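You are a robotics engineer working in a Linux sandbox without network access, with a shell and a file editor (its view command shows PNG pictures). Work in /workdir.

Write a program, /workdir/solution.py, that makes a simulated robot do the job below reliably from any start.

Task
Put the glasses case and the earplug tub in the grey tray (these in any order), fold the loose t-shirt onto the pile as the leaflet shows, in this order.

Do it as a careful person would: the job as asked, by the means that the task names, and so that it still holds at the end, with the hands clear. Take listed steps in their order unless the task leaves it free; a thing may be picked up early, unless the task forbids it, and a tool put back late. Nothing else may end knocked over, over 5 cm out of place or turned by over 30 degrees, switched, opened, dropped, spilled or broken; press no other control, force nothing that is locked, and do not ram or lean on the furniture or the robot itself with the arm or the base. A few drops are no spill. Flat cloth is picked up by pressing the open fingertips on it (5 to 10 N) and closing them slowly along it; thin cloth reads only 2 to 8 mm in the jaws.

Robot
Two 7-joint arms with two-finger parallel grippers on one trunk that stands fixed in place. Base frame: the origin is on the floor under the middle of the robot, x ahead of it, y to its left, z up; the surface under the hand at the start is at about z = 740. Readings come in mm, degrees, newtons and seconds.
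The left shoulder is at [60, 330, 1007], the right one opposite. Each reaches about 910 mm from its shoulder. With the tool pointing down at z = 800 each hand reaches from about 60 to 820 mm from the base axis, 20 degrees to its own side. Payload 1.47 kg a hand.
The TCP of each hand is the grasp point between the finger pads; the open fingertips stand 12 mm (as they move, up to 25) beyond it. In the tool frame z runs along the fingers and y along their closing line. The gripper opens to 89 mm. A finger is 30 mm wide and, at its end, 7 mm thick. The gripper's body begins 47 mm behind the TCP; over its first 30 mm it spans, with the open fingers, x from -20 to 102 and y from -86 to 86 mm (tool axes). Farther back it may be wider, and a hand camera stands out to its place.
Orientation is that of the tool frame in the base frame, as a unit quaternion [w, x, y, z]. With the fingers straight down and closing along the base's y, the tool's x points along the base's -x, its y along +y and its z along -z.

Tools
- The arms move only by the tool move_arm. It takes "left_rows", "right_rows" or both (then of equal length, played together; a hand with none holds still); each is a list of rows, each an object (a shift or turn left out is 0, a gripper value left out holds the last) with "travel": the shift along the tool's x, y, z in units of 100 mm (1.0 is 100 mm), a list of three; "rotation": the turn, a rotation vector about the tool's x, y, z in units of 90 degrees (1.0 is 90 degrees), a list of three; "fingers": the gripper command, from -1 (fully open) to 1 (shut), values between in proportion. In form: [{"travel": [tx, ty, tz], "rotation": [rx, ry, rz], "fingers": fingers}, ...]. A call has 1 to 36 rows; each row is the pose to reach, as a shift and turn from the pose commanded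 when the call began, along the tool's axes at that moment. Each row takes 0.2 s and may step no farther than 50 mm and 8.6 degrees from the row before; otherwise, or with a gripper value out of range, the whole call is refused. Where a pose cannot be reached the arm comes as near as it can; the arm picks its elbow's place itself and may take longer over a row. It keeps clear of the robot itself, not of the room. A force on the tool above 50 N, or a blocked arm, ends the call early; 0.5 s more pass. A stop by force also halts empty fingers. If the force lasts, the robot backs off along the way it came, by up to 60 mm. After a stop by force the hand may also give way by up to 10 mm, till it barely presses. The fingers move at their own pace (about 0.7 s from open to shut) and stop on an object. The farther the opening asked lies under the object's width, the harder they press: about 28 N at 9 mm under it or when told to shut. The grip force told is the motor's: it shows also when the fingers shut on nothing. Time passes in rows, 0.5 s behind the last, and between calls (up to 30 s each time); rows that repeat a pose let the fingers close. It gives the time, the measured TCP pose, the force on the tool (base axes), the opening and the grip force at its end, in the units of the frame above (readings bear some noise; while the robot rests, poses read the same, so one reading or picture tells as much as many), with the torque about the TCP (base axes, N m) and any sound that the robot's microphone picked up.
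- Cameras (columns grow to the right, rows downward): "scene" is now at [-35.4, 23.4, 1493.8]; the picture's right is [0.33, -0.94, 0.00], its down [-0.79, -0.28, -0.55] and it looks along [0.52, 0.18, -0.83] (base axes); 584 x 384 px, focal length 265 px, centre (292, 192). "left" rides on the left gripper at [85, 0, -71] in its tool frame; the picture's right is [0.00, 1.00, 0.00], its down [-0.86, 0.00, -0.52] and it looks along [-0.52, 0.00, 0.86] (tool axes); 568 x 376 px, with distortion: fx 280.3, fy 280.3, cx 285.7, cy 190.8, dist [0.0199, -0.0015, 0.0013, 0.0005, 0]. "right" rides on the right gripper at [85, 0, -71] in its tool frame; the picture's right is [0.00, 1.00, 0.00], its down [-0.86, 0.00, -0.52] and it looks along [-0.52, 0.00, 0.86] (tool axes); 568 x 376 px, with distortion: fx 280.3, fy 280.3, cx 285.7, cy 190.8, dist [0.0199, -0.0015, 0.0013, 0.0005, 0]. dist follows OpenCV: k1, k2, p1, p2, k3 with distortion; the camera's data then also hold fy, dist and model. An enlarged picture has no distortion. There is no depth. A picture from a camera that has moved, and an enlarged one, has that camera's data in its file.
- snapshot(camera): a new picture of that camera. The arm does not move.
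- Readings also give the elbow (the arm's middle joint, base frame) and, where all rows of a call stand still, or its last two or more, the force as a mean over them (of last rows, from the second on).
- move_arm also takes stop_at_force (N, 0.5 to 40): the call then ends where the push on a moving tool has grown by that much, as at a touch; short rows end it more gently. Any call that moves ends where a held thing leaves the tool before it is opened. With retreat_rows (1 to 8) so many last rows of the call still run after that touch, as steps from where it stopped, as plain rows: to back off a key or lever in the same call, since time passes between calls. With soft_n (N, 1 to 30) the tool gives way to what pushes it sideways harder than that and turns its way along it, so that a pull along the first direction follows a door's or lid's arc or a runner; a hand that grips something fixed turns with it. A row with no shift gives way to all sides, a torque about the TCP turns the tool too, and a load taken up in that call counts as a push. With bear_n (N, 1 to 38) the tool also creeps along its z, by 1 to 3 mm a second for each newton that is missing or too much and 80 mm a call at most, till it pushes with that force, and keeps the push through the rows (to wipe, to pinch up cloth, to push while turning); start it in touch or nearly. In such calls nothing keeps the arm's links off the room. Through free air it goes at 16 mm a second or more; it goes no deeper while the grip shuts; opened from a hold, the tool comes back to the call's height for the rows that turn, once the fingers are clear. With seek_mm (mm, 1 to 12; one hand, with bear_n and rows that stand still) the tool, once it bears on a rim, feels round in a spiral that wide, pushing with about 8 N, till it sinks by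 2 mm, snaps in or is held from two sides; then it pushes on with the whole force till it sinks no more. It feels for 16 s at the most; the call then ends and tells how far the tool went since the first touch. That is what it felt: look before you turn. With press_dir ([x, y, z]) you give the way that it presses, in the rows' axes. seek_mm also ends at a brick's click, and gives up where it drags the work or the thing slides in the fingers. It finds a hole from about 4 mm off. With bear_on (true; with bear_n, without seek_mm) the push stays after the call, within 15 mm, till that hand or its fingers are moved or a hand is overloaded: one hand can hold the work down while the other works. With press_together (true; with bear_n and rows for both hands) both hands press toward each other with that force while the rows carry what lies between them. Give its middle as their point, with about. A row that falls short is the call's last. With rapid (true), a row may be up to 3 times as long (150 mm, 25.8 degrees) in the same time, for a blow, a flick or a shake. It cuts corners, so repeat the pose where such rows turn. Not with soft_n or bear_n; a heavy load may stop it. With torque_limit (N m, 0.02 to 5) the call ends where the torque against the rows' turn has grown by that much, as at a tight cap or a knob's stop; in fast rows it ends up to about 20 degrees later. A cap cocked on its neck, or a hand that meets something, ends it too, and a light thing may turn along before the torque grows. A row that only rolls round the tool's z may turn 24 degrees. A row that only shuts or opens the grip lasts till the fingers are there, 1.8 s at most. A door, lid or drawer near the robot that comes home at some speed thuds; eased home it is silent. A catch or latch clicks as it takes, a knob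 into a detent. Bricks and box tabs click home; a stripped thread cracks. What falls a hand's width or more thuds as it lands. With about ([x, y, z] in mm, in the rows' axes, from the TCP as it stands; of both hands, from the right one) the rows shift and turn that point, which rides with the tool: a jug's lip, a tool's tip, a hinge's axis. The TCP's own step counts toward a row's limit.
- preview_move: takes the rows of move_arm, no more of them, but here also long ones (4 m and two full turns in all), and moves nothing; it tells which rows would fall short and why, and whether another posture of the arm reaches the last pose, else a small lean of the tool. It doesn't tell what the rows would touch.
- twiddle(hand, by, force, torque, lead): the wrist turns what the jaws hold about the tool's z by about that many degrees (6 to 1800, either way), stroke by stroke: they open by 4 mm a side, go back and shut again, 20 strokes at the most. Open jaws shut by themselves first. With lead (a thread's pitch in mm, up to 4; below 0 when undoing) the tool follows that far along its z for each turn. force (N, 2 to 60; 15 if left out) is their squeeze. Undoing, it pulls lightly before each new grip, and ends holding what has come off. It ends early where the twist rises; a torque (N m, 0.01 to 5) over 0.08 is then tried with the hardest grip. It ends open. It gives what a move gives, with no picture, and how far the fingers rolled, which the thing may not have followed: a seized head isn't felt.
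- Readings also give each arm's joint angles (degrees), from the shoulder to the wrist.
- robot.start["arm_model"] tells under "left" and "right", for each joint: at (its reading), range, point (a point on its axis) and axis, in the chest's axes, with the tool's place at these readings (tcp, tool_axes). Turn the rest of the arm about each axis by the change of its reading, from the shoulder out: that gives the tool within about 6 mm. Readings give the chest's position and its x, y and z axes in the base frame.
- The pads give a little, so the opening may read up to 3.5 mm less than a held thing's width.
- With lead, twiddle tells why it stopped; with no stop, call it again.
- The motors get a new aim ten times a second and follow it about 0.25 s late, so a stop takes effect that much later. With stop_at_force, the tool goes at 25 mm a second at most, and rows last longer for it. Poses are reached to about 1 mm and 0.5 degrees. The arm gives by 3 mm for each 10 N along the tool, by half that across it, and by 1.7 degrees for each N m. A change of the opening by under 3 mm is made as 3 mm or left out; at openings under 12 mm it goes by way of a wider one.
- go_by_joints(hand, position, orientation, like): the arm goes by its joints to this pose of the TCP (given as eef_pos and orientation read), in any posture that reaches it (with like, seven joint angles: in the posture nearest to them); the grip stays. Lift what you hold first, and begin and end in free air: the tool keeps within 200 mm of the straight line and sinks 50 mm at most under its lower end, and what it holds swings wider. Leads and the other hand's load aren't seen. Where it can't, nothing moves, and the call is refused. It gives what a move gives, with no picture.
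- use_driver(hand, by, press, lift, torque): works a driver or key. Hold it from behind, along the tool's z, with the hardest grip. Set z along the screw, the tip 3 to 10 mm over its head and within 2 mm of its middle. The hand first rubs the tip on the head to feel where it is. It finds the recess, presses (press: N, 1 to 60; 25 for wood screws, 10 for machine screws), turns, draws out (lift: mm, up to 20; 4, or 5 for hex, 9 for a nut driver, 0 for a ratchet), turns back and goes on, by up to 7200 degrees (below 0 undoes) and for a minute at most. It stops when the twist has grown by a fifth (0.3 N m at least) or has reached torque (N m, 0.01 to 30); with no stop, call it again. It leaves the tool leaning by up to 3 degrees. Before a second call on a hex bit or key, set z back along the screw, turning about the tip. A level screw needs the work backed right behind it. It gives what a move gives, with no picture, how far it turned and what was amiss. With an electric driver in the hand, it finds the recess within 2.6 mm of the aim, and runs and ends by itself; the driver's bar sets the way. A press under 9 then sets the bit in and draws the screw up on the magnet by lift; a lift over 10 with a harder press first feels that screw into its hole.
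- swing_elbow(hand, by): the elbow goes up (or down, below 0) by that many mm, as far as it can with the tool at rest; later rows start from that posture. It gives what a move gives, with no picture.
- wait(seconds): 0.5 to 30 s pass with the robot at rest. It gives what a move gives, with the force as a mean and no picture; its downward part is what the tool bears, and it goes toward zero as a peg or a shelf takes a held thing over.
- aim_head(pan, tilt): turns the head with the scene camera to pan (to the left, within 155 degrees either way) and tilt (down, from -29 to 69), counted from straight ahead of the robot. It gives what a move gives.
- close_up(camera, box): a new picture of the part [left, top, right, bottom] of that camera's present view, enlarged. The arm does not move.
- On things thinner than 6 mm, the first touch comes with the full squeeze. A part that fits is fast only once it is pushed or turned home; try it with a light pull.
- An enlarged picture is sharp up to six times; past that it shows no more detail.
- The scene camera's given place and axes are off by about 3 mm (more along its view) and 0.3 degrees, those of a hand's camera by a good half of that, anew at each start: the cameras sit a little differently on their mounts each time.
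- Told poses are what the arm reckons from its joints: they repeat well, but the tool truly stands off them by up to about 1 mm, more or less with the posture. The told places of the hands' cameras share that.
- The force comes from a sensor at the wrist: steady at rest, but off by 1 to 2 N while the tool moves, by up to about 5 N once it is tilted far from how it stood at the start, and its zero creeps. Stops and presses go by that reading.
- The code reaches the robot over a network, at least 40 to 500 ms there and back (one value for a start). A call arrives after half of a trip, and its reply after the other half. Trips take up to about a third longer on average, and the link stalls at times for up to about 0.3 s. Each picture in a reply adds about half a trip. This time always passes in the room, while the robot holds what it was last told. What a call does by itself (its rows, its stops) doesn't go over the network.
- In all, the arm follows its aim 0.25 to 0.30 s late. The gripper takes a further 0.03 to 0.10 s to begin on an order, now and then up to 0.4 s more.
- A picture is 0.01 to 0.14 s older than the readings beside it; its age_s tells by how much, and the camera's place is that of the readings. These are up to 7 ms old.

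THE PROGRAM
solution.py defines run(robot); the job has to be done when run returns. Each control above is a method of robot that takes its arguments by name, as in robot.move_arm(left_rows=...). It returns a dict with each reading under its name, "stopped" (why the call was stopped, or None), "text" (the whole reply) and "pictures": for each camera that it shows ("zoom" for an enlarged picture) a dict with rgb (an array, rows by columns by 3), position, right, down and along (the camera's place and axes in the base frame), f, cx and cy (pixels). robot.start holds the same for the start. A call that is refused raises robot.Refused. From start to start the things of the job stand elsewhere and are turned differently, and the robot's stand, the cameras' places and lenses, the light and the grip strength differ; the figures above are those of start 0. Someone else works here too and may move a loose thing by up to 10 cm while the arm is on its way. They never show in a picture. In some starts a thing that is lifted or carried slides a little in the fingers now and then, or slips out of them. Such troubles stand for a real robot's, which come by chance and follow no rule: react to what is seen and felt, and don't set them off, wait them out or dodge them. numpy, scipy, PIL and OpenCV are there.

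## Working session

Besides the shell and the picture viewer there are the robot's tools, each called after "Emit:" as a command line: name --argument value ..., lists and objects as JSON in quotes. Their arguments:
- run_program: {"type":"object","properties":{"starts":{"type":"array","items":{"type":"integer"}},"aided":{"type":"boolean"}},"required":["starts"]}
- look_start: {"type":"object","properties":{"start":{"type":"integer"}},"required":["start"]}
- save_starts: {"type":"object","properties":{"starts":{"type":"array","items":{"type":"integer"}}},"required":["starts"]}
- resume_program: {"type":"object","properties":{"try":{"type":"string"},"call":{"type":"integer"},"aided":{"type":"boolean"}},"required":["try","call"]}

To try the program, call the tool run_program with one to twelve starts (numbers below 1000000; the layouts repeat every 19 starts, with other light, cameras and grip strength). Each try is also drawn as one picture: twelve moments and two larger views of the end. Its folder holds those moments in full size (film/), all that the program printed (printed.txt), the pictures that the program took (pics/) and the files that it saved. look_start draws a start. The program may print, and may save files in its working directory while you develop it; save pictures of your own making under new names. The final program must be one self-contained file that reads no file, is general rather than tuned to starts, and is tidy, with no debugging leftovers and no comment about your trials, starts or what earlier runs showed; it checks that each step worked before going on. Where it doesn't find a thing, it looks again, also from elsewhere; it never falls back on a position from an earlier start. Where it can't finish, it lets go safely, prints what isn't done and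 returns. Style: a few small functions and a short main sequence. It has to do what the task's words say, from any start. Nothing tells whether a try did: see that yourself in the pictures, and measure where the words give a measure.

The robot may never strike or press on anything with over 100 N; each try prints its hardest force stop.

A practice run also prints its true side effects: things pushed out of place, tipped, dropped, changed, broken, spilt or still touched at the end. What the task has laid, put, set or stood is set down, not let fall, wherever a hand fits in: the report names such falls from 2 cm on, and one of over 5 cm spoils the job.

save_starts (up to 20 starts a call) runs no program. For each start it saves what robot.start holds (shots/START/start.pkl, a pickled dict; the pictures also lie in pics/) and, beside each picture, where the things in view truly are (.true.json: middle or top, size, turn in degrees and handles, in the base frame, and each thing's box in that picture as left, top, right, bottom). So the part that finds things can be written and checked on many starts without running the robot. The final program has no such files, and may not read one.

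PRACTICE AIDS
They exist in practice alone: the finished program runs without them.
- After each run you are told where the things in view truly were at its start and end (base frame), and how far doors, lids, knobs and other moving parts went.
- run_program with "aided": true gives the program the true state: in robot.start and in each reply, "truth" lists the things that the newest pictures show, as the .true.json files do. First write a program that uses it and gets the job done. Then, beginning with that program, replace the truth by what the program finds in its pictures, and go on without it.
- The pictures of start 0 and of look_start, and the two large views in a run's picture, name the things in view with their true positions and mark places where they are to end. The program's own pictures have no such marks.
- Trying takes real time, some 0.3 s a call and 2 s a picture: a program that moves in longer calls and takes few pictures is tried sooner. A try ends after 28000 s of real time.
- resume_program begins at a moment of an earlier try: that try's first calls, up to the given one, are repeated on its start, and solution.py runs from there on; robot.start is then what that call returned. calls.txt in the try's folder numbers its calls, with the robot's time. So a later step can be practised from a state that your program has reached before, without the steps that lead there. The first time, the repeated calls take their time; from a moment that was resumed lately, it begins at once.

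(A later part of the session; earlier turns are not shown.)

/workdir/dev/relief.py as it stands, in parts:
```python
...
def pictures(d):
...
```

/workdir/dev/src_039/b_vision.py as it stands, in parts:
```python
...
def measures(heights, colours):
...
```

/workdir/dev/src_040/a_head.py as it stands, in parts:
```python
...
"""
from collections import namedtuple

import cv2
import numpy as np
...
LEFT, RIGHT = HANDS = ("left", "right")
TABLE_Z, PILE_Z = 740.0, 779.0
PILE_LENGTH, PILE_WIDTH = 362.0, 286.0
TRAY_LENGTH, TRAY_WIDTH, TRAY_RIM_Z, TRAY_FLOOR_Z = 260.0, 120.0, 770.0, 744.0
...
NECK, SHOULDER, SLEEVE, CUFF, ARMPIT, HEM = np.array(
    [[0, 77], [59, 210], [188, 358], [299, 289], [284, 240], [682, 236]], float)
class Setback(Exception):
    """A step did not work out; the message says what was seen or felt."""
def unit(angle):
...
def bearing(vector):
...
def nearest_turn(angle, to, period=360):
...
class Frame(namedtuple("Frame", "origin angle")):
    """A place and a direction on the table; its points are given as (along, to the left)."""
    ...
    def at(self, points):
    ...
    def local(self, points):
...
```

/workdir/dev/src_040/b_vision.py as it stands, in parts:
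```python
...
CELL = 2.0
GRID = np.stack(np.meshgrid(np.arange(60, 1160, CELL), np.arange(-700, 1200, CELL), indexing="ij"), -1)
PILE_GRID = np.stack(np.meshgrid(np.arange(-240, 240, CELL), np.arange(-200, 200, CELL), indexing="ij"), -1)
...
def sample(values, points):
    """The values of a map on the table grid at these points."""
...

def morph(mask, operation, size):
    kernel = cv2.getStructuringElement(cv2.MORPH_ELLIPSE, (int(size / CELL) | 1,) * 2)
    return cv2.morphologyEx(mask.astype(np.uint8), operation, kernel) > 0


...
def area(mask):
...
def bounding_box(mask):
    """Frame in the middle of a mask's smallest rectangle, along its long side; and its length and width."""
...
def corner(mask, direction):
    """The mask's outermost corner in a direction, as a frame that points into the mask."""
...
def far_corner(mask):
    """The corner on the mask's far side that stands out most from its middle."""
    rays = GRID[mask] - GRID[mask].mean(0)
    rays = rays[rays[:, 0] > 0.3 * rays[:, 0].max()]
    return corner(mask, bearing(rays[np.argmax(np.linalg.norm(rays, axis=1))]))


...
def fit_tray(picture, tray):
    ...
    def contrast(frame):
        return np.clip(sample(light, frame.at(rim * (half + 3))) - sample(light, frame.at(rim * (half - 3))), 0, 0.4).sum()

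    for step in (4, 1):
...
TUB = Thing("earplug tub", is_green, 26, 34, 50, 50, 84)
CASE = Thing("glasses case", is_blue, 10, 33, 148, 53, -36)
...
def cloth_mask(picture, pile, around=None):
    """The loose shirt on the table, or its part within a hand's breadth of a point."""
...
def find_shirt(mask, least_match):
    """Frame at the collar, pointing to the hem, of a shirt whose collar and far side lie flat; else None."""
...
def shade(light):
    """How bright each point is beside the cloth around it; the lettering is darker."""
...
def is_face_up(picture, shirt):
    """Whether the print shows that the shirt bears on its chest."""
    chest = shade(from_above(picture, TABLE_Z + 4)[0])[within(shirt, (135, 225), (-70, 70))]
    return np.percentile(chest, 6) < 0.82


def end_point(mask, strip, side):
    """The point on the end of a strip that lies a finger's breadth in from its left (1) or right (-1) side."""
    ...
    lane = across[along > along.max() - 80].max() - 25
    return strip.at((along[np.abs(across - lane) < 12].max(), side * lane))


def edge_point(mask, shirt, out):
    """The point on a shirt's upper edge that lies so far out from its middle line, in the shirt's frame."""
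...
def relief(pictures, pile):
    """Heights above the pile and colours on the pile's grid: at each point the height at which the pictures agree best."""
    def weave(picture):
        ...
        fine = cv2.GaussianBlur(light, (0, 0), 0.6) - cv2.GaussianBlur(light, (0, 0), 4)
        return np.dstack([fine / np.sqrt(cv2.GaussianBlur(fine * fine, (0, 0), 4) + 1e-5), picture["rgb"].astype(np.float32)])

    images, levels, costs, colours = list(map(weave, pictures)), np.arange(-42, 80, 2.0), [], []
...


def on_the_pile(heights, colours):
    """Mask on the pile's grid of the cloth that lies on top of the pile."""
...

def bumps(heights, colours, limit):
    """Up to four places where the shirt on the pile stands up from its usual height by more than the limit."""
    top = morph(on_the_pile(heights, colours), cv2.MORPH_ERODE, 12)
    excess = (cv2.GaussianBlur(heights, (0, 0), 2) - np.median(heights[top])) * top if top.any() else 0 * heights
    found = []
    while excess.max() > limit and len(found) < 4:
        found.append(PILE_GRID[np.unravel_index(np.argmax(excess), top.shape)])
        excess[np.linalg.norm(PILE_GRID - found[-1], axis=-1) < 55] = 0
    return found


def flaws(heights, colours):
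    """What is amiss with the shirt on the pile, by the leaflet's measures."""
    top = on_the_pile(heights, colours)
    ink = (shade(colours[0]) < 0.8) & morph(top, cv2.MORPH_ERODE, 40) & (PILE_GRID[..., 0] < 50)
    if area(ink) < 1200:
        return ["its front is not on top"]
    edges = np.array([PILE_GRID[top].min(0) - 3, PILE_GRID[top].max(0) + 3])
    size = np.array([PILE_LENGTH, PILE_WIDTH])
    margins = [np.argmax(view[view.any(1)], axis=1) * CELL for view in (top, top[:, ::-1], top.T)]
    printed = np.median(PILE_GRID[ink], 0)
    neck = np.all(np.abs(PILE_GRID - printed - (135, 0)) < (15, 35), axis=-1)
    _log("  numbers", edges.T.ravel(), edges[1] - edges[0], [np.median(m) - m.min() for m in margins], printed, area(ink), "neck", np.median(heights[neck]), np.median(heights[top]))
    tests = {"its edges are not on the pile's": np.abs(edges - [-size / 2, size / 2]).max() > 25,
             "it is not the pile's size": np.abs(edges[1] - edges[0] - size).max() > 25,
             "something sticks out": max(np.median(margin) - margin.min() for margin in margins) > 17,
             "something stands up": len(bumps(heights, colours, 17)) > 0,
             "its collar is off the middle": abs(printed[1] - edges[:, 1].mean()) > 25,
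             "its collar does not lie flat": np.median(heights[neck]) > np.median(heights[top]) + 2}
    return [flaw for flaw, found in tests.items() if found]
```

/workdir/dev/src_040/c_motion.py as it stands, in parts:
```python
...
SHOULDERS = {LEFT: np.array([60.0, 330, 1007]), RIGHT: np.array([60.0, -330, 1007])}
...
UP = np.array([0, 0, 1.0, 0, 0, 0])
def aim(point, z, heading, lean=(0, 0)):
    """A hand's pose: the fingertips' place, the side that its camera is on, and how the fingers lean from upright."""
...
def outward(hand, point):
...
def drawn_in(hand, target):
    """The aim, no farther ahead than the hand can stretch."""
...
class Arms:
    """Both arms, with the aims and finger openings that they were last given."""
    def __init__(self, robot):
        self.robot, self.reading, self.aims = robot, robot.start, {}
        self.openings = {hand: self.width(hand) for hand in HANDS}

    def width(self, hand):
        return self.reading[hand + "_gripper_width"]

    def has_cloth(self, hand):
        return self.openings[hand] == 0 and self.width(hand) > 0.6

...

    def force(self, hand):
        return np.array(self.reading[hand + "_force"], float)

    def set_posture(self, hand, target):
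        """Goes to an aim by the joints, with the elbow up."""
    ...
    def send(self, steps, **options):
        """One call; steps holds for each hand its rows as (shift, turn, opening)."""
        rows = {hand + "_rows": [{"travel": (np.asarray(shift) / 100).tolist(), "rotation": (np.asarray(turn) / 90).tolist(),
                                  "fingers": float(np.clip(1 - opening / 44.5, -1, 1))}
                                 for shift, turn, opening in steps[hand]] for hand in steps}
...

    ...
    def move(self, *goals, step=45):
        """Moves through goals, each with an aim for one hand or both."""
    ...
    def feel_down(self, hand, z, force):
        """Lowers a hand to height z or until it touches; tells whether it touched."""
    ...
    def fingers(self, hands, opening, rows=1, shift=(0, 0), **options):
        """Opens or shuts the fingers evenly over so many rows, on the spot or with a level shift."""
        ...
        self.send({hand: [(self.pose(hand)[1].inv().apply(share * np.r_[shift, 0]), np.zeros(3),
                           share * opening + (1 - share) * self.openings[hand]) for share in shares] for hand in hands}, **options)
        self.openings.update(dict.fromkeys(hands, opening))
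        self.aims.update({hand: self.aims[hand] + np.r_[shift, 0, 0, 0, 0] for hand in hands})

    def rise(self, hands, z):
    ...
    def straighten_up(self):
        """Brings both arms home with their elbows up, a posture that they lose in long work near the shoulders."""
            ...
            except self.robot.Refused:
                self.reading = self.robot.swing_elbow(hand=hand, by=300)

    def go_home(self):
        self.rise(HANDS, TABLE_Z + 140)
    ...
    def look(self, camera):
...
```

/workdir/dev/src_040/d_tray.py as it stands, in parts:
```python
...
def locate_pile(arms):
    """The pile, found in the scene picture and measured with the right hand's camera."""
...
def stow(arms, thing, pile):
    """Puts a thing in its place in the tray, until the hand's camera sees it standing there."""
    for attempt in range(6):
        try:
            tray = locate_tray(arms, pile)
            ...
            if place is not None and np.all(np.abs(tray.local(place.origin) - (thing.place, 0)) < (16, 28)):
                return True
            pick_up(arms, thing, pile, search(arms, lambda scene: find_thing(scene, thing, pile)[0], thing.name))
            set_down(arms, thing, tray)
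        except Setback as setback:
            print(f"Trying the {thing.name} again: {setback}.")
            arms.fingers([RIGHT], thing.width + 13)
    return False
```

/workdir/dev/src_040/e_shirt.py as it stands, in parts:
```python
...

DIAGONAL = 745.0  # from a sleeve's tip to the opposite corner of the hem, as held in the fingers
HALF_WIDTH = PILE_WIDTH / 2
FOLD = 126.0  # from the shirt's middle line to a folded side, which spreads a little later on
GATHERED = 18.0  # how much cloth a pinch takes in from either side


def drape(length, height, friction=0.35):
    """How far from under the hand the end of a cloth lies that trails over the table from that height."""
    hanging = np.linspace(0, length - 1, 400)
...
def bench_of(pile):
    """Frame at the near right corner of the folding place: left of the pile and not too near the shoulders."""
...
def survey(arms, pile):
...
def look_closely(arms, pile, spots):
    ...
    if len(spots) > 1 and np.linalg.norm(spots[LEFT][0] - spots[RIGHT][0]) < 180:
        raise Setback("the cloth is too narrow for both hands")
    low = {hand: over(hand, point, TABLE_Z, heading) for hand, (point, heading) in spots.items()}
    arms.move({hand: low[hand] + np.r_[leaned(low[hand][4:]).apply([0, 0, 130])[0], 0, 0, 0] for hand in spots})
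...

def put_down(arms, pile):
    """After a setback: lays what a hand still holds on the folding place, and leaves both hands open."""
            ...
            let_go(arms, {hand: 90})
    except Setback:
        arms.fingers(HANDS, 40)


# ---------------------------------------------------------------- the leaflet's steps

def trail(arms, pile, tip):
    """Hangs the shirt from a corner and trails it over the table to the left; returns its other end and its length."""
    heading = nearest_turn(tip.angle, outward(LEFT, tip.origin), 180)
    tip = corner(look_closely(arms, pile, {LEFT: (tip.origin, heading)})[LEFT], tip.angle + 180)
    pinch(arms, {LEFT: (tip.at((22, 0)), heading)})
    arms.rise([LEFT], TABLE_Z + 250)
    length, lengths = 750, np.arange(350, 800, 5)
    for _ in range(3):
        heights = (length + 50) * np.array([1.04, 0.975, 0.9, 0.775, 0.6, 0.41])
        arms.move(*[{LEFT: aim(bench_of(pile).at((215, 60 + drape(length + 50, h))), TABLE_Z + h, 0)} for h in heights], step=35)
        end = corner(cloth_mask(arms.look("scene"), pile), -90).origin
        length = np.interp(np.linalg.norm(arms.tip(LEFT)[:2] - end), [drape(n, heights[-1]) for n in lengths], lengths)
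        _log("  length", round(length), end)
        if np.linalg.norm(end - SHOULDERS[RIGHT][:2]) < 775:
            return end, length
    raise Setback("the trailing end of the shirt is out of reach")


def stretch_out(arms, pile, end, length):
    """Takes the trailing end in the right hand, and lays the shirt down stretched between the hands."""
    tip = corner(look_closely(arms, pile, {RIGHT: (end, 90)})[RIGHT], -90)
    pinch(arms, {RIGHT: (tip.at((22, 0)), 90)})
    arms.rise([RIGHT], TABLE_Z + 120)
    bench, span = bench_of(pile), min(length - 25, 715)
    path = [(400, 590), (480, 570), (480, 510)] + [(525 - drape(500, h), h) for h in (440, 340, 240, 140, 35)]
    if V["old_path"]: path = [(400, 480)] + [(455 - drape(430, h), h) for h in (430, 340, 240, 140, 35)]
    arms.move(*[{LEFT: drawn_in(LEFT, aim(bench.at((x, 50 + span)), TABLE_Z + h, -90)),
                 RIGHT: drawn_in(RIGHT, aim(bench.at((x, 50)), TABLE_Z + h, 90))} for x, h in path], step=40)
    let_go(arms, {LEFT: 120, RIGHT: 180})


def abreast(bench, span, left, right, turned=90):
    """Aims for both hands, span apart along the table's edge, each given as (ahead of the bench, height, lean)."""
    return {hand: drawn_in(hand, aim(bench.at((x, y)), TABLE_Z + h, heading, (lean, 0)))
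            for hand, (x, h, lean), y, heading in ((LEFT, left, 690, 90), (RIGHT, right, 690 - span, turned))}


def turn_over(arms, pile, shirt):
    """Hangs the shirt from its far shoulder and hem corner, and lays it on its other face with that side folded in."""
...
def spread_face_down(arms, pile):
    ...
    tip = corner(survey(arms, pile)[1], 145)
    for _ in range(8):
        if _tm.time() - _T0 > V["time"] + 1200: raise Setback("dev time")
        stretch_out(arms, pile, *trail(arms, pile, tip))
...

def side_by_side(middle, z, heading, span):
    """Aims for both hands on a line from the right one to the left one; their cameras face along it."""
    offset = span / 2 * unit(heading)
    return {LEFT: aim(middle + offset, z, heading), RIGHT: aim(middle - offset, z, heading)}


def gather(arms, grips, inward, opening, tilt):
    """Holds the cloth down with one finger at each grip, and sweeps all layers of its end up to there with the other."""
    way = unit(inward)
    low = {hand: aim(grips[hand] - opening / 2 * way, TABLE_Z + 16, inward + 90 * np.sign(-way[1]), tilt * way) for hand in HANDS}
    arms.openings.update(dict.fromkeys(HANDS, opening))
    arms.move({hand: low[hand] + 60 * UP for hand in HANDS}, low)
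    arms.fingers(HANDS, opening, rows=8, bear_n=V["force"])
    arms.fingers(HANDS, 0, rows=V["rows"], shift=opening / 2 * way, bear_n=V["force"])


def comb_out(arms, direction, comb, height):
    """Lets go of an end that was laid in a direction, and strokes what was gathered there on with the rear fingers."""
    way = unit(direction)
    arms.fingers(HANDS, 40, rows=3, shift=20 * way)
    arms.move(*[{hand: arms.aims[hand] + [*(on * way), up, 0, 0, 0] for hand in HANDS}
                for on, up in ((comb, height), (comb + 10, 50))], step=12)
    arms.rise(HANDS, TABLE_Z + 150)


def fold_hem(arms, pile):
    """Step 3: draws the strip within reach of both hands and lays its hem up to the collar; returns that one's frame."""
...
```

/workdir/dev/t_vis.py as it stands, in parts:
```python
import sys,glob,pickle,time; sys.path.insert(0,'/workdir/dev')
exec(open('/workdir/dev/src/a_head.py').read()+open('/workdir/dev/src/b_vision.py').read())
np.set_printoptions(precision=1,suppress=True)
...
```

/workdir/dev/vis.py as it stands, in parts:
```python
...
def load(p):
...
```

View /tmp/a.png

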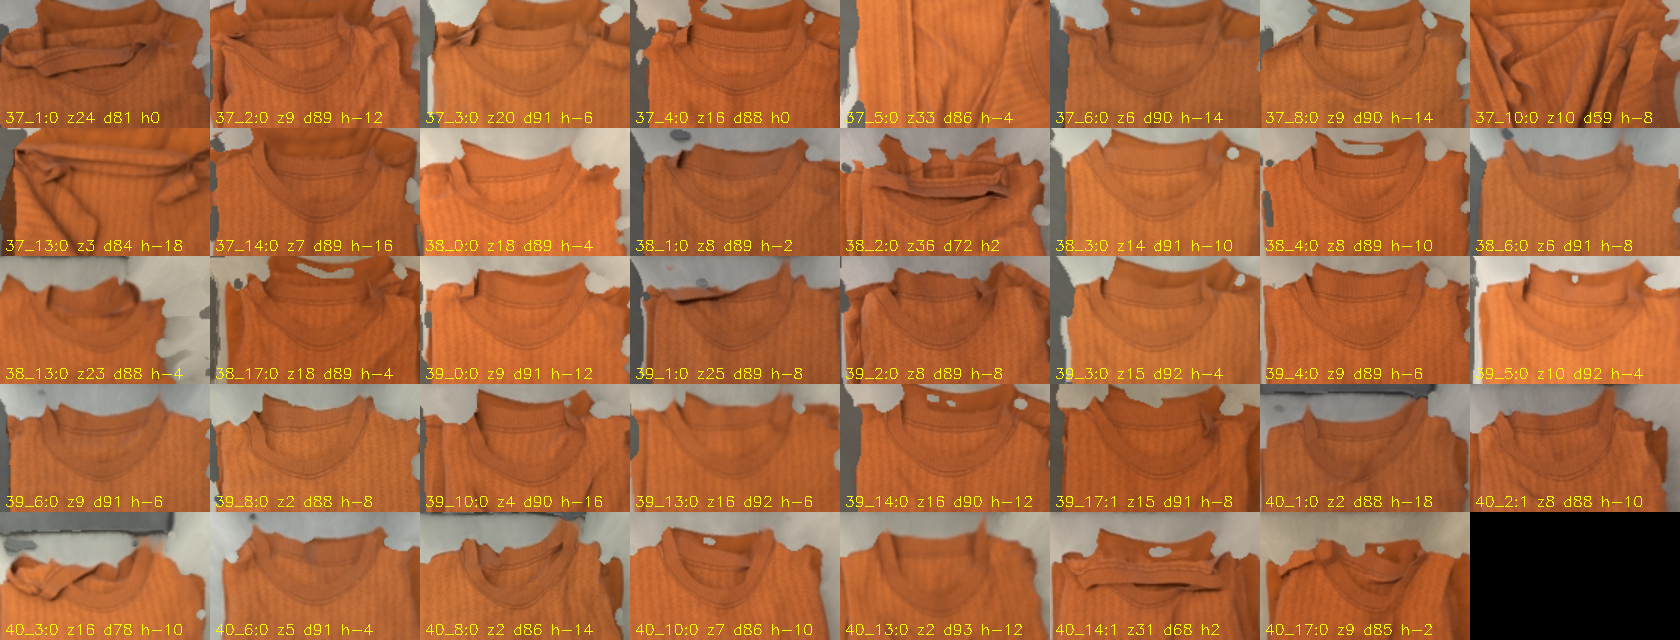

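```bash
cd /workdir; python3 - <<'EOF'
import re
def edit(path, pairs):
    s=open(path).read()
    for a,b in pairs:
        assert s.count(a)==1,(path,a[:70],s.count(a))
        s=s.replace(a,b)
    open(path,'w').write(s)

b=open('dev/src/b_vision.py').read()
b=b[:b.index('def bumps(')]+'''def bumps(heights, colours, limit):
    """Up to four places where the shirt on the pile stands up from its usual height by more than the limit."""
    top = morph(on_the_pile(heights, colours), cv2.MORPH_ERODE, 12)
    if not top.any():
        return []
    solid = cv2.morphologyEx(heights, cv2.MORPH_OPEN, disc(18))
    excess, found = (cv2.GaussianBlur(solid, (0, 0), 2) - np.median(heights[top])) * top, []
    while excess.max() > limit and len(found) < 4:
        found.append(PILE_GRID[np.unravel_index(np.argmax(excess), top.shape)])
        excess[np.linalg.norm(PILE_GRID - found[-1], axis=-1) < 55] = 0
    return found


def flaws(heights, colours):
    """What is amiss with the shirt on the pile, by the leaflet's measures."""
    top, shades = on_the_pile(heights, colours), shade(colours[0])
    ink = (shades < 0.8) & morph(top, cv2.MORPH_ERODE, 40) & (PILE_GRID[..., 0] < 50)
    if area(ink) < 1200:
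        return ["its front is not on top"]
    size = np.array([PILE_LENGTH, PILE_WIDTH])
    edges = np.array([PILE_GRID[top].min(0) - 3, PILE_GRID[top].max(0) + 3])
    margins = [np.argmax(view[view.any(1)], axis=1) * CELL for view in (top, top[:, ::-1], top.T)]
    chest = np.median(PILE_GRID[ink], 0)
    neck = np.all(np.abs(PILE_GRID - chest - (112, 0)) < (28, 45), axis=-1)
    tests = {"its edges are not on the pile's": np.abs(edges - [-size / 2, size / 2]).max() > 23,
             "it is not the pile's size": np.abs(edges[1] - edges[0] - size).max() > 23,
             "something sticks out": max(np.median(margin) - margin.min() for margin in margins) > 15,
             "something stands up": len(bumps(heights, colours, 16)) > 0,
             "its collar is off the middle": abs(chest[1] - edges[:, 1].mean()) > 25,
             "its collar is creased": np.percentile(shades[neck], 8) < 0.83}
    return [flaw for flaw, found in tests.items() if found]
'''
open('dev/src/b_vision.py','w').write(b)
edit('dev/src/b_vision.py',[
('''def morph(mask, operation, size):
    kernel = cv2.getStructuringElement(cv2.MORPH_ELLIPSE, (int(size / CELL) | 1,) * 2)
    return cv2.morphologyEx(mask.astype(np.uint8), operation, kernel) > 0
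''','''def disc(size):
    return cv2.getStructuringElement(cv2.MORPH_ELLIPSE, (int(size / CELL) | 1,) * 2)


def morph(mask, operation, size):
    return cv2.morphologyEx(mask.astype(np.uint8), operation, disc(size)) > 0
'''),
('0.3 * rays[:, 0].max()','0.5 * rays[:, 0].max()'),
('np.percentile(chest, 6) < 0.82','np.percentile(chest, 1.5) < 0.79'),
('''    return strip.at((along[np.abs(across - lane) < 12].max(), side * lane))
''','''    return strip.at((along[np.abs(across - lane) < 12].max(initial=0), side * lane))
'''),
])
edit('dev/src/c_motion.py',[
('''    def force(self, hand):
        return np.array(self.reading[hand + "_force"], float)

''',''),
('''        self.openings = {hand: self.width(hand) for hand in HANDS}

''','''        self.openings = {hand: self.width(hand) for hand in HANDS}
        self.troubles = (Setback, robot.Refused)

    def clock(self):
        return self.reading["t"] - self.robot.start["t"]

'''),
('''                self.reading = self.robot.swing_elbow(hand=hand, by=300)
''','''                self.reading = self.robot.swing_elbow(hand=hand, by=300)
                self.aims.setdefault(hand, aim(self.tip(hand)[:2], self.tip(hand)[2], 0))
'''),
])
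edit('dev/src/d_tray.py',[
('''    for attempt in range(6):
''','''    for _ in range(8):
'''),
('''                return True
''','''                return
'''),
('''        except Setback as setback:
            print(f"Trying the {thing.name} again: {setback}.")
            arms.fingers([RIGHT], thing.width + 13)
    return False
''','''        except arms.troubles as trouble:
            print(f"Setback with the {thing.name}: {trouble}.")
            if abs(arms.width(RIGHT) - thing.width) < 6:
                arms.feel_down(RIGHT, TABLE_Z + 2, 4)
            arms.fingers([RIGHT], thing.width + 13)
    raise Setback(f"the {thing.name} is not in its place")
'''),
])

e=open('dev/src/e_shirt.py').read()
head=e[:e.index('# ---------------------------------------------------------------- the leaflet')]
open('dev/src/e_shirt.py','w').write(head+'''# ---------------------------------------------------------------- the leaflet's steps

def trail(arms, pile, tip):
    """Hangs the shirt from a corner and trails it over the table to the left; returns its other end and its length."""
    heading = nearest_turn(tip.angle, outward(LEFT, tip.origin), 180)
    tip = corner(look_closely(arms, pile, {LEFT: (tip.origin, heading)})[LEFT], tip.angle + 180)
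    pinch(arms, {LEFT: (tip.at((22, 0)), heading)})
    arms.rise([LEFT], TABLE_Z + 250)
    bench, length, lengths = bench_of(pile), 750, np.arange(350, 800, 5)
    for _ in range(3):
        heights = (length + 50) * np.array([1.04, 0.975, 0.9, 0.775, 0.6, 0.41])
        arms.move(*[{LEFT: aim(bench.at((215, 60 + drape(length + 50, h))), TABLE_Z + h, 0)} for h in heights], step=35)
        end = corner(cloth_mask(arms.look("scene"), pile), -90).origin
        length = np.interp(np.linalg.norm(arms.tip(LEFT)[:2] - end), [drape(n, heights[-1]) for n in lengths], lengths)
        if np.linalg.norm(end - SHOULDERS[RIGHT][:2]) < 775:
            return end, length
    raise Setback("the trailing end of the shirt is out of reach")


def stretch_out(arms, pile, end, length):
    """Takes the trailing end in the right hand, and lays the shirt down stretched between the hands."""
    tip = corner(look_closely(arms, pile, {RIGHT: (end, 90)})[RIGHT], -90)
    pinch(arms, {RIGHT: (tip.at((22, 0)), 90)})
    arms.rise([RIGHT], TABLE_Z + 120)
    bench, span = bench_of(pile), min(length - 25, 715)
    path = [(400, 590), (480, 570), (480, 510)] + [(525 - drape(500, h), h) for h in (440, 340, 240, 140, 35)]
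    arms.move(*[{LEFT: drawn_in(LEFT, aim(bench.at((x, 50 + span)), TABLE_Z + h, -90)),
                 RIGHT: drawn_in(RIGHT, aim(bench.at((x, 50)), TABLE_Z + h, 90))} for x, h in path], step=40)
    let_go(arms, {LEFT: 120, RIGHT: 180})


def next_corner(mask, count):
    """The corner to take the shirt up by: first a near one, then far ones and now and then the right end, for a change."""
    if count == 0:
        return corner(mask, 145)
    return far_corner(mask) if count % 3 else corner(mask, -100)


def spread_out(arms, pile, count):
    """Stretches the shirt out until its collar and one side lie open; returns its frame and whether it lies face up."""
    mask = survey(arms, pile)[1]
    while arms.clock() < LATEST_SPREAD:
        stretch_out(arms, pile, *trail(arms, pile, next_corner(mask, count)))
        picture, mask = survey(arms, pile)
        shirt, count = find_shirt(mask, 0.65), count + 1
        if shirt is not None:
            return shirt, is_face_up(picture, shirt)
    raise Setback("the shirt does not spread out")


def abreast(bench, span, left, right):
    """Aims for both hands, span apart along the table's edge, each given as (ahead of the bench, height, lean)."""
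    return {hand: drawn_in(hand, aim(bench.at((x, y)), TABLE_Z + h, 90, (lean, 0)))
            for hand, (x, h, lean), y in ((LEFT, left, 690), (RIGHT, right, 690 - span))}


def turn_over(arms, pile, shirt):
    """Hangs the shirt from its far shoulder and hem corner, and lays it on its other face with that side folded in."""
    bench, heading = bench_of(pile), shirt.angle + 180
    seen = look_closely(arms, pile, {LEFT: (shirt.at((49, 142)), heading), RIGHT: (shirt.at(HEM - 35), heading)})
    neck = np.clip(shirt.local(corner(seen[LEFT], heading).origin)[1], NECK[1] - 20, NECK[1] + 20)
    grips = {LEFT: shirt.at(edge_point(seen[LEFT], shirt, neck + 56) + (20, 0)),
             RIGHT: corner(seen[RIGHT], shirt.angle + 35).at((22, 0))}
    pinch(arms, {hand: (grips[hand], heading) for hand in HANDS}, opening=2 * GATHERED)
    arms.move({LEFT: aim(bench.at((340, 620)), TABLE_Z + 210, 65), RIGHT: aim(bench.at((140, 90)), TABLE_Z + 230, 90)})
    shoulder = [(400, 540, 35), (545, 525, 45), (535, 490, 45), (465, 455, 40), (400, 375, 35), (320, 330, 30),
                (200, 230, 25), (110, 130, 25), (65, 50, 25), (55, 20, 25), (30, 13, 25)]
    hem = [(400, 610, 25), (545, 595, 30), (535, 560, 30), (465, 525, 30), (400, 445, 25), (320, 400, 20),
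           (200, 300, 15), (105, 200, 5), (40, 110, 0), (68, 65, -10), (132, 20, -20)]
    arms.move(*[abreast(bench, 614 if right[1] < 100 else 608, left, right) for left, right in zip(shoulder, hem)], step=40)
    let_go(arms, {LEFT: 170, RIGHT: 0}, 28)


def lay_face_down(arms, pile, shirt, face_up):
    """Step 1, with the near side of step 2: returns the shirt's frame and mask."""
    for _ in range(1 if face_up else 2):
        turn_over(arms, pile, shirt)
        mask = survey(arms, pile)[1]
        shirt = find_shirt(mask, 0.88)
        if shirt is None:
            raise Setback("the shirt does not lie flat")
    return shirt, mask


def fold_far_side(arms, pile, shirt, mask):
    """Step 2: takes the far side by the sleeve and the hem's corner and folds it in, to the width of the pile."""
    along, across = shirt.local(GRID[mask]).T
    stations = np.arange(100, min(660, along.max()), 50)
    near_side = np.polyfit(stations, [across[np.abs(along - v) < 20].min(initial=0) for v in stations], 1)
    heading, sleeve = shirt.angle + 180, (SHOULDER + SLEEVE) / 2 - (8, 9)
    seen = look_closely(arms, pile, {LEFT: (shirt.at(sleeve), heading), RIGHT: (shirt.at(HEM), heading)})
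    grips = {LEFT: edge_point(seen[LEFT], shirt, sleeve[1]) + (20, 0),
             RIGHT: shirt.local(corner(seen[RIGHT], shirt.angle + 35).origin) - (20, 12)}
    pinch(arms, {hand: (shirt.at(grips[hand]), heading) for hand in HANDS}, opening=2 * GATHERED)

    def swung(hand, out, up):
        v, u = grips[hand] + (-17 if hand == LEFT else 7, -GATHERED)
        fold = np.clip(2 * FOLD + np.polyval(near_side, v), FOLD - 40, FOLD + 15)
        flap = u - fold - (28 if hand == LEFT else 10)
        return aim(shirt.at((v, fold + out * flap)), TABLE_Z + 16 + up * flap, heading, (10 * (1 - out), 0))

    arms.move(*[{hand: swung(hand, *point) for hand in HANDS}
                for point in ((0.95, 0.45), (0.5, 0.8), (-0.1, 0.9), (-0.6, 0.6), (-0.8, 0.15), (-1, 0))], step=25)
    let_go(arms, dict.fromkeys(HANDS, 180))


def measure_strip(arms, pile):
    """Checks that the shirt lies as a straight strip of the pile's width; returns its frame and mask."""
    mask = survey(arms, pile)[1]
    strip, long, wide = bounding_box(mask)
    if abs(long - HEM[0]) > 40 or abs(wide - 2 * FOLD - 25) > 35 or area(mask) < 0.86 * long * wide:
        raise Setback(f"the shirt, {long:.0f} by {wide:.0f}, is not a straight strip")
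    return Frame(strip.origin, nearest_turn(strip.angle, -90, 90)), mask


def find_collar(picture, pile, toward):
    """Frame at the collar of a strip that is being drawn toward a point, and its width at the shoulders."""
    cloth = GRID[cloth_mask(picture, pile)]
    if len(cloth) < 2000:
        raise Setback("no cloth where the collar should be")
    shoulders = cloth[cloth[:, 1] > cloth[:, 1].max() - 90, 0]
    collar = np.array([(shoulders.min() + shoulders.max()) / 2, cloth[:, 1].max()])
    return Frame(collar, bearing(toward - collar)), np.ptp(shoulders)


def fold_hem(arms, pile):
    """Step 3: draws the strip within reach of both hands and lays its hem up to the collar; returns frame and width."""
    strip, mask = measure_strip(arms, pile)
    heading, sides = strip.angle + 90, {LEFT: 1, RIGHT: -1}
    seen = look_closely(arms, pile, {hand: (end_point(mask, strip, sides[hand]), heading) for hand in HANDS})
    grips = {hand: end_point(seen[hand], strip, sides[hand]) - 34 * unit(strip.angle) for hand in HANDS}
    gather(arms, grips, strip.angle + 180, 48)
    span = np.linalg.norm(grips[LEFT] - grips[RIGHT]) + 8
    slant = 0.7 * np.clip(bearing(grips[LEFT] - grips[RIGHT]) - heading, -6, 6)  # keeps both sides equally taut
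    goal = np.array([np.clip(pile.origin[0] - 15, 441, 520), 285])
    arms.move(side_by_side((grips[LEFT] + grips[RIGHT]) / 2, TABLE_Z + 90, heading + slant, span),
              *[side_by_side(goal - (0, v), TABLE_Z + h, slant, span) for v, h in ((585, 220), (335, 310))], step=35)
    collar, width = find_collar(arms.look(LEFT), pile, goal - (15, 900))
    arms.move(*[side_by_side(collar.at((HEM_GRIP + back, 0)), TABLE_Z + h, collar.angle + 90 + slant, span)
                for back, h in ((170, 265), (85, 165), (45, 80), (30, 34), (0, 25))], step=35)
    comb_out(arms, collar.angle + 180, 50, 10)
    return collar, min(span, width - 50)


def lift_packet(arms, collar, span):
    """Takes the packet by its shoulders and the hem on them, until both hands hold all layers; returns their distance."""
    def held(v, h):
        return side_by_side(collar.at((HEM_GRIP + 5 + v, 0)), TABLE_Z + h, collar.angle + 90, span)

    for _ in range(3):
        gather(arms, {hand: grip[:2] for hand, grip in held(0, 0).items()}, collar.angle, 88)
        arms.move(held(15, 100), held(70, 190), step=25)
        if min(map(arms.width, HANDS)) > 5.3:
            return span
        arms.move(held(15, 100), held(-5, 25), step=25)
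        comb_out(arms, collar.angle + 180, 10, 15)
        span -= 14
    raise Setback("the hands do not get hold of all layers")


def lay_on_pile(arms, pile, collar, span):
    """Step 4: lifts the packet and draws it onto the pile over the near end, which turns it over."""
    arms.go_home()
    span = lift_packet(arms, collar, span) + 6
    arms.move(*[side_by_side(collar.at((v, 0)), TABLE_Z + h, collar.angle + 90, span)
                for v, h in ((190, 265), (280, HANGING + 100))], step=35)
    if min(map(arms.width, HANDS)) < 4.5:
        raise Setback("a shoulder slipped out of the fingers")

    def laying(x, h):
        return side_by_side(pile.at((x - PILE_LENGTH / 2 - 9, 0)), PILE_Z + h, pile.angle + 90, span)

    arms.move(side_by_side(pile.at((-90, 130)), PILE_Z + HANGING + 55, 55, span), laying(-30, HANGING + 45), step=30)
    sinking = [laying(drape(HANGING, h, 0.6) - 25, h) for h in HANGING * np.array([0.85, 0.7, 0.5, 0.3, 0.12])]
    arms.move(laying(-30, HANGING - 25), *sinking, laying(HANGING + 12, 22), step=20)
    comb_out(arms, pile.angle, 60, 14)


def scan_pile(arms, pile):
    """Heights and colours on the pile's grid, from four pictures of the right hand's camera."""
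    arms.go_home()
    arms.openings[RIGHT], pictures = 89, []
    for spot in ((45, -55), (45, -10), (-45, -10), (-45, -55)):
        arms.move({RIGHT: aim(pile.at(spot), 1165, 90, (0, 17))})
        pictures.append(arms.look(RIGHT))
    return relief(pictures, pile)


def pat(arms, pile, spot):
    """Presses the shirt on the pile flat at one place."""
    low = over(RIGHT, pile.at(np.clip(spot, (-160, -120), (160, 120))), PILE_Z + 24, 90)
    arms.openings[RIGHT] = 36
    arms.move({RIGHT: low + 60 * UP}, {RIGHT: low})
    arms.fingers([RIGHT], 36, rows=10, bear_n=15)
    arms.rise([RIGHT], PILE_Z + 90)


def smooth_down(arms, pile):
    """Pats down what stands up on the laid shirt, and checks the result."""
    scan = scan_pile(arms, pile)
    for _ in range(4):
        spots = bumps(*scan, 8)
        if not spots or len(flaws(*scan)) > 2:
            break
        for spot in spots:
            pat(arms, pile, spot)
        scan = scan_pile(arms, pile)
    if flaws(*scan):
        raise Setback(", ".join(flaws(*scan)))


def clear_pile(arms, pile):
    """Takes the shirt back to the folding place if it lies on the pile."""
    top = on_the_pile(*scan_pile(arms, pile))
    if area(top) > 20000:
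        depth = cv2.distanceTransform(top.astype(np.uint8), cv2.DIST_L2, 5)
        pinch(arms, {RIGHT: (pile.at(PILE_GRID[np.unravel_index(np.argmax(depth), top.shape)]), 90)}, z=PILE_Z + 8)
        put_down(arms, pile)


def fold_shirt(arms, pile):
    """Folds the shirt onto the pile, beginning anew after a setback as long as there is time."""
    for attempt in range(10):
        try:
            if attempt:
                clear_pile(arms, pile)
            pile = locate_pile(arms)
            shirt, face_up = spread_out(arms, pile, min(attempt, 1))
            fold_far_side(arms, pile, *lay_face_down(arms, pile, shirt, face_up))
            lay_on_pile(arms, pile, *fold_hem(arms, pile))
            smooth_down(arms, pile)
            return
        except arms.troubles as trouble:
            print(f"Setback with the t-shirt: {trouble}.")
            put_down(arms, pile)
        if arms.clock() > LATEST_ATTEMPT:
            break
    raise Setback("the t-shirt does not lie neatly on the pile")


def run(robot):
    arms = Arms(robot)
    to_do = [f"{TUB.name} into the tray", f"{CASE.name} into the tray", "t-shirt onto the pile"]
    try:
        arms.straighten_up()
        pile = locate_pile(arms)
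        for thing in (TUB, CASE):
            stow(arms, thing, pile)
            to_do.pop(0)
        fold_shirt(arms, pile)
        print("Done.")
    except arms.troubles as trouble:
        print(f"Giving up: {trouble}. Not done: {', '.join(to_do)}.")
    with suppress(*arms.troubles):
        arms.go_home()
''')
edit('dev/src/e_shirt.py',[
('''DIAGONAL = 745.0  # from a sleeve's tip to the opposite corner of the hem, as held in the fingers
''',''),
('''from either side
''','''from either side
HEM_GRIP = 94.0  # from the collar's tips to where the fingers set the hem down
HANGING = 276.0  # the length of the folded shirt below the fingers
LATEST_ATTEMPT, LATEST_SPREAD = 1750, 2100  # seconds after which no new attempt or spreading is begun
'''),
('< 180:\n        raise Setback("the cloth is too','< 155:\n        raise Setback("the cloth is too'),
('''    except Setback:
        arms.fingers(HANDS, 40)
''','''    except arms.troubles:
        arms.fingers(HANDS, 40)
'''),
('''def put_down(arms, pile):''','''def side_by_side(middle, z, heading, span):
    """Aims for both hands on a line from the right one to the left one; their cameras face along it."""
    offset = span / 2 * unit(heading)
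    return {LEFT: aim(middle + offset, z, heading), RIGHT: aim(middle - offset, z, heading)}


def gather(arms, grips, inward, opening):
    """Holds the cloth down with one finger at each grip, and sweeps all layers of its end up to there with the other."""
    way, heading = unit(inward), nearest_turn(inward + 90, 0, 180)
    low = {hand: aim(grips[hand] - opening / 2 * way, TABLE_Z + 16, heading, 12 * way) for hand in HANDS}
    arms.openings.update(dict.fromkeys(HANDS, opening))
    arms.move({hand: low[hand] + 60 * UP for hand in HANDS}, low)
    arms.fingers(HANDS, opening, rows=8, bear_n=8)
    arms.fingers(HANDS, 0, rows=10, shift=opening / 2 * way, bear_n=8)


def comb_out(arms, direction, comb, height):
    """Lets go of an end that was laid in a direction, and strokes what was gathered there on with the rear fingers."""
    way = unit(direction)
    arms.fingers(HANDS, 40, rows=3, shift=20 * way)
    arms.move(*[{hand: arms.aims[hand] + [*(on * way), up, 0, 0, 0] for hand in HANDS}
                for on, up in ((comb, height), (comb + 10, 50))], step=12)
    arms.rise(HANDS, TABLE_Z + 150)


def put_down(arms, pile):'''),
])
edit('dev/src/a_head.py',[('from collections import namedtuple\n','from collections import namedtuple\nfrom contextlib import suppress\n')])
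EOF
python3 dev/build.py final; python3 -m pyflakes solution.py 2>/dev/null; grep -n "V\[\|_log\|_tm\|stereo" solution.py; awk 'length>125' solution.py | wc -l; python3 - <<'EOF'
import pickle
s=pickle.load(open('/workdir/shots/0/start.pkl','rb')); print(s['t'], [k for k in s])
EOF
ls dev/*.py | tr '\n' ' '
```

```text
997 lines
2
0.0 ['stopped', 'text', 't', 'left_eef_pos', 'left_orientation', 'left_force', 'left_wrist_torque', 'left_gripper_width', 'left_gripper_force', 'left_joint angles', 'left_elbow', 'right_eef_pos', 'right_orientation', 'right_force', 'right_wrist_torque', 'right_gripper_width', 'right_gripper_force', 'right_joint angles', 'right_elbow', 'chest position', 'chest axes', 'head pan, tilt', 'pictures', 'arm_model']
dev/build.py dev/cache_scans.py dev/collar.py dev/exp.py dev/faces.py dev/hand.py dev/hemoff.py dev/hires.py dev/kin.py dev/lg.py dev/lib0.py dev/packets.py dev/pats.py dev/pics.py dev/relief.py dev/scans.py dev/skew.py dev/stages.py dev/strips.py dev/t_face.py dev/t_final.py dev/t_flaws.py dev/t_gates.py dev/t_neck.py dev/t_neck2.py dev/t_stand.py dev/t_vis.py dev/tops.py dev/trails.py dev/variants.py dev/vis.py dev/widths.py dev/zooms.py 
```

```bash
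cd /workdir; python3 - <<'EOF'
def edit(path, pairs):
    s=open(path).read()
    for a,b in pairs:
        assert s.count(a)==1,(path,a[:70],s.count(a))
        s=s.replace(a,b)
    open(path,'w').write(s)
edit('dev/src/e_shirt.py',[
('''    if count == 0:
        return corner(mask, 145)
    return far_corner(mask) if count % 3 else corner(mask, -100)
''','''    far = far_corner(mask)
    if count % 3 and np.linalg.norm(far.origin - SHOULDERS[LEFT][:2]) < 845:
        return far
    return corner(mask, -100 if count else 145)
'''),
('''            pile = locate_pile(arms)
            shirt, face_up''','''            shirt, face_up'''),
('''        fold_shirt(arms, pile)
        print''','''        fold_shirt(arms, locate_pile(arms))
        print'''),
('''    """The corner to take the shirt up by: first a near one, then far ones and now and then the right end, for a change."""''',
 '''    """The corner to take the shirt up by: first a near one, then far ones, and the right end for a change."""'''),
])
EOF
python3 dev/build.py final; awk 'length>122 {print FNR": "length}' solution.py
cat > dev/fake.py <<'EOF'
"""fake.py TRY : plays solution.py against ideal arms and the pictures of a dev try"""
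import sys,re,glob,pickle; sys.path.insert(0,'/workdir/dev')
import numpy as np
from scipy.spatial.transform import Rotation as Rt
from vis import load
from relief import pictures
d='/workdir/runs/'+sys.argv[1]; P=pictures(d); log=open(d+'/log.txt').read()
skip=[(int(a),int(a)+10) for a in re.findall(r'stereo packet (\d+)',log)]
P=[(c,p) for c,p in P if not any(a<c<=b for a,b in skip)]
G={}; exec(open('/workdir/solution.py').read(),G)
class Refused(Exception): pass
class Fake:
    Refused=Refused
    def __init__(s):
        s.start=pickle.load(open('/workdir/shots/%s/start.pkl'%d.split('start')[-1],'rb')); s.r=dict(s.start); s.k=0; s.n=0
    def out(s,dt): s.r=dict(s.r,t=s.r['t']+dt,stopped=None); s.n+=1; return s.r
    def go_by_joints(s,hand,position,orientation,like):
        s.r=dict(s.r); s.r[hand+'_eef_pos']=position; s.r[hand+'_orientation']=orientation; s.r[hand+'_joint angles']=[0]*7; return s.out(3)
    def aim_head(s,**k): return s.out(1)
    def move_arm(s,**k):
        s.r=dict(s.r)
        for h in('left','right'):
            rows=k.get(h+'_rows')
            if not rows: continue
            assert len(rows)<=36; T=np.array([[0,0,0]]+[r['travel'] for r in rows])*100; Q=Rt.from_rotvec(np.array([[0,0,0]]+[r['rotation'] for r in rows])*90,degrees=True)
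            assert np.linalg.norm(np.diff(T,axis=0),axis=1).max()<=50 and np.degrees((Q[:-1].inv()*Q[1:]).magnitude()).max()<=8.6
            R=Rt.from_quat(np.roll(s.r[h+'_orientation'],-1)); s.r[h+'_eef_pos']=list(np.array(s.r[h+'_eef_pos'])+R.apply(T[-1])); s.r[h+'_orientation']=list(np.roll((R*Q[-1]).as_quat(),1))
            o=(1-rows[-1]['fingers'])*44.5; s.r[h+'_gripper_width']=9 if o<1 else o+9 if 39<o<44 else o; n=len(rows)
        return s.out(n*.2+.7)
    def pic(s,name):
        while name not in P[s.k][1].split('/')[-1]: s.k+=1
        s.k+=1; return dict(s.out(.1),pictures={name:load(P[s.k-1][1])})
    def snapshot(s,camera): return s.pic(camera)
    def close_up(s,camera,box): return s.pic('zoom')
f=Fake(); lp=G['locate_pile']; seen=[]
def locate(arms):
    if not seen: seen.append(lp(arms))
    return seen[0]
G['locate_pile']=locate
for n in 'stow trail stretch_out turn_over fold_far_side fold_hem lay_on_pile bumps flaws put_down clear_pile'.split():
    def w(n,g):
        def h(*a,**k):
            r=g(*a,**k); print(n,'t=%.0f'%f.r['t'],r); return r
        G[n]=h
    w(n,G[n])
try: G['run'](f)
except IndexError: print('out of pictures')
EOF
python3 dev/fake.py 040_start17; python3 dev/fake.py 040_start13;  python3 dev/fake.py 040_start10
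```

```text
997 lines
224: 123
297: 123
301: 126
462: 125
507: 131
813: 124
stow t=70 None
stow t=123 None
trail t=155 (array([601., 216.]), np.float64(706.0929355244747))
stretch_out t=177 None
turn_over t=210 None
fold_far_side t=236 None
fold_hem t=269 (Frame(origin=array([444., 312.]), angle=np.float64(-91.1123996162978)), np.float64(194.0))
lay_on_pile t=302 None
bumps t=312 [array([ 6., 44.]), array([-120.,   80.]), array([-52.,  42.]), array([58., 26.])]
bumps t=312 []
flaws t=312 []
bumps t=345 []
bumps t=345 []
flaws t=345 []
Done.
stow t=71 None
stow t=125 None
trail t=154 (array([500., 170.]), np.float64(734.4926220829035))
stretch_out t=176 None
turn_over t=209 None
fold_far_side t=235 None
fold_hem t=268 (Frame(origin=array([433., 298.]), angle=np.float64(-87.61867430971729)), np.float64(220.0))
lay_on_pile t=301 None
bumps t=311 [array([-134.,   38.]), array([-44.,  92.]), array([-106., -152.]), array([-100.,   96.])]
bumps t=311 []
flaws t=311 ["its edges are not on the pile's", "it is not the pile's size", 'something sticks out']
bumps t=311 []
flaws t=311 ["its edges are not on the pile's", "it is not the pile's size", 'something sticks out']
bumps t=311 []
flaws t=311 ["its edges are not on the pile's", "it is not the pile's size", 'something sticks out']
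Setback with the t-shirt: its edges are not on the pile's, it is not the pile's size, something sticks out.
put_down t=317 None
put_down t=348 None
clear_pile t=348 None
out of pictures
stow t=71 None
stow t=124 None
trail t=153 (array([481., 124.]), np.float64(726.6665096884315))
stretch_out t=175 None
turn_over t=209 None
fold_far_side t=234 None
fold_hem t=267 (Frame(origin=array([444., 286.]), angle=np.float64(-88.22550439362774)), np.float64(211.90330794551488))
lay_on_pile t=300 None
bumps t=311 [array([-120., -126.]), array([ -64., -128.])]
bumps t=311 [array([-120., -126.])]
flaws t=311 ['something stands up']
bumps t=333 [array([-128., -122.]), array([-52.,  80.])]
bumps t=333 []
flaws t=333 []
bumps t=356 [array([-48.,  86.]), array([-124., -118.]), array([ -2., -78.]), array([ 54., -78.])]
bumps t=356 []
flaws t=356 []
bumps t=389 [array([-44.,  84.]), array([ -4., -78.]), array([-128., -124.]), array([-92.,  56.])]
bumps t=389 []
flaws t=389 []
flaws t=423 ['its front is not on top']
flaws t=423 ['its front is not on top']
Setback with the t-shirt: its front is not on top.
put_down t=428 None
put_down t=460 None
clear_pile t=460 None
out of pictures
```

```bash
cd /workdir; python3 - <<'EOF'
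def edit(path, pairs):
    s=open(path).read()
    for a,b in pairs:
        assert s.count(a)==1,(path,a[:70],s.count(a))
        s=s.replace(a,b)
    open(path,'w').write(s)
edit('dev/src/b_vision.py',[
('''    solid = cv2.morphologyEx(heights, cv2.MORPH_OPEN, disc(18))
    excess, found = (cv2.GaussianBlur(solid, (0, 0), 2) - np.median(heights[top])) * top, []
''','''    solid = cv2.GaussianBlur(cv2.morphologyEx(heights, cv2.MORPH_OPEN, disc(18)), (0, 0), 2)
    excess, found = (solid - min(np.median(heights[top]), FOLDED_HEIGHT)) * top, []
'''),
('bumps(heights, colours, 16)','bumps(heights, colours, 15)'),
('"""Heights above the pile and colours on the pile\'s grid: at each point the height at which the pictures agree best."""','"""Heights above the pile and colours on its grid: at each point the height at which the pictures agree best."""'),
('''        return np.dstack([fine / np.sqrt(cv2.GaussianBlur(fine * fine, (0, 0), 4) + 1e-5), picture["rgb"].astype(np.float32)])
''','''        fine /= np.sqrt(cv2.GaussianBlur(fine * fine, (0, 0), 4) + 1e-5)
        return np.dstack([fine, picture["rgb"].astype(np.float32)])
'''),
('''        return np.clip(sample(light, frame.at(rim * (half + 3))) - sample(light, frame.at(rim * (half - 3))), 0, 0.4).sum()
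''','''        outside, inside = (sample(light, frame.at(rim * (half + gap))) for gap in (3, -3))
        return np.clip(outside - inside, 0, 0.4).sum()
'''),
])
edit('dev/src/a_head.py',[('PILE_LENGTH, PILE_WIDTH = 362.0, 286.0','PILE_LENGTH, PILE_WIDTH, FOLDED_HEIGHT = 362.0, 286.0, 24.0')])
edit('dev/src/c_motion.py',[
('''        rows = {hand + "_rows": [{"travel": (np.asarray(shift) / 100).tolist(), "rotation": (np.asarray(turn) / 90).tolist(),
''','''        rows = {hand + "_rows": [{"travel": (shift / 100).tolist(), "rotation": (turn / 90).tolist(),
'''),
('''                           share * opening + (1 - share) * self.openings[hand]) for share in shares] for hand in hands}, **options)
''','''                           share * opening + (1 - share) * self.openings[hand]) for share in shares]
                   for hand in hands}, **options)
'''),
])
edit('dev/src/e_shirt.py',[
('''    arms.move(*[abreast(bench, 614 if right[1] < 100 else 608, left, right) for left, right in zip(shoulder, hem)], step=40)
''','''    arms.move(*[abreast(bench, 608 + 6 * (right[1] < 100), left, right) for left, right in zip(shoulder, hem)], step=40)
''')])
EOF
python3 dev/build.py final; python3 dev/fake.py 040_start17 | tail -12; cp -r dev/src dev/src_041; cp solution.py dev/solution_041.py
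```

```text
1000 lines
fold_hem t=269 (Frame(origin=array([444., 312.]), angle=np.float64(-91.1123996162978)), np.float64(194.0))
lay_on_pile t=302 None
bumps t=312 [array([ 6., 44.]), array([-120.,   80.]), array([-52.,  42.]), array([58., 26.])]
bumps t=312 [array([ 6., 44.]), array([-120.,   80.]), array([-52.,  42.]), array([58., 26.])]
flaws t=312 ['something stands up']
bumps t=345 [array([ 0., 30.]), array([136.,  86.]), array([70., 38.]), array([28., 78.])]
bumps t=345 []
flaws t=345 []
bumps t=378 [array([ 8., 40.]), array([-48.,  38.]), array([138.,  86.]), array([-130., -102.])]
bumps t=378 []
flaws t=378 []
out of pictures
```

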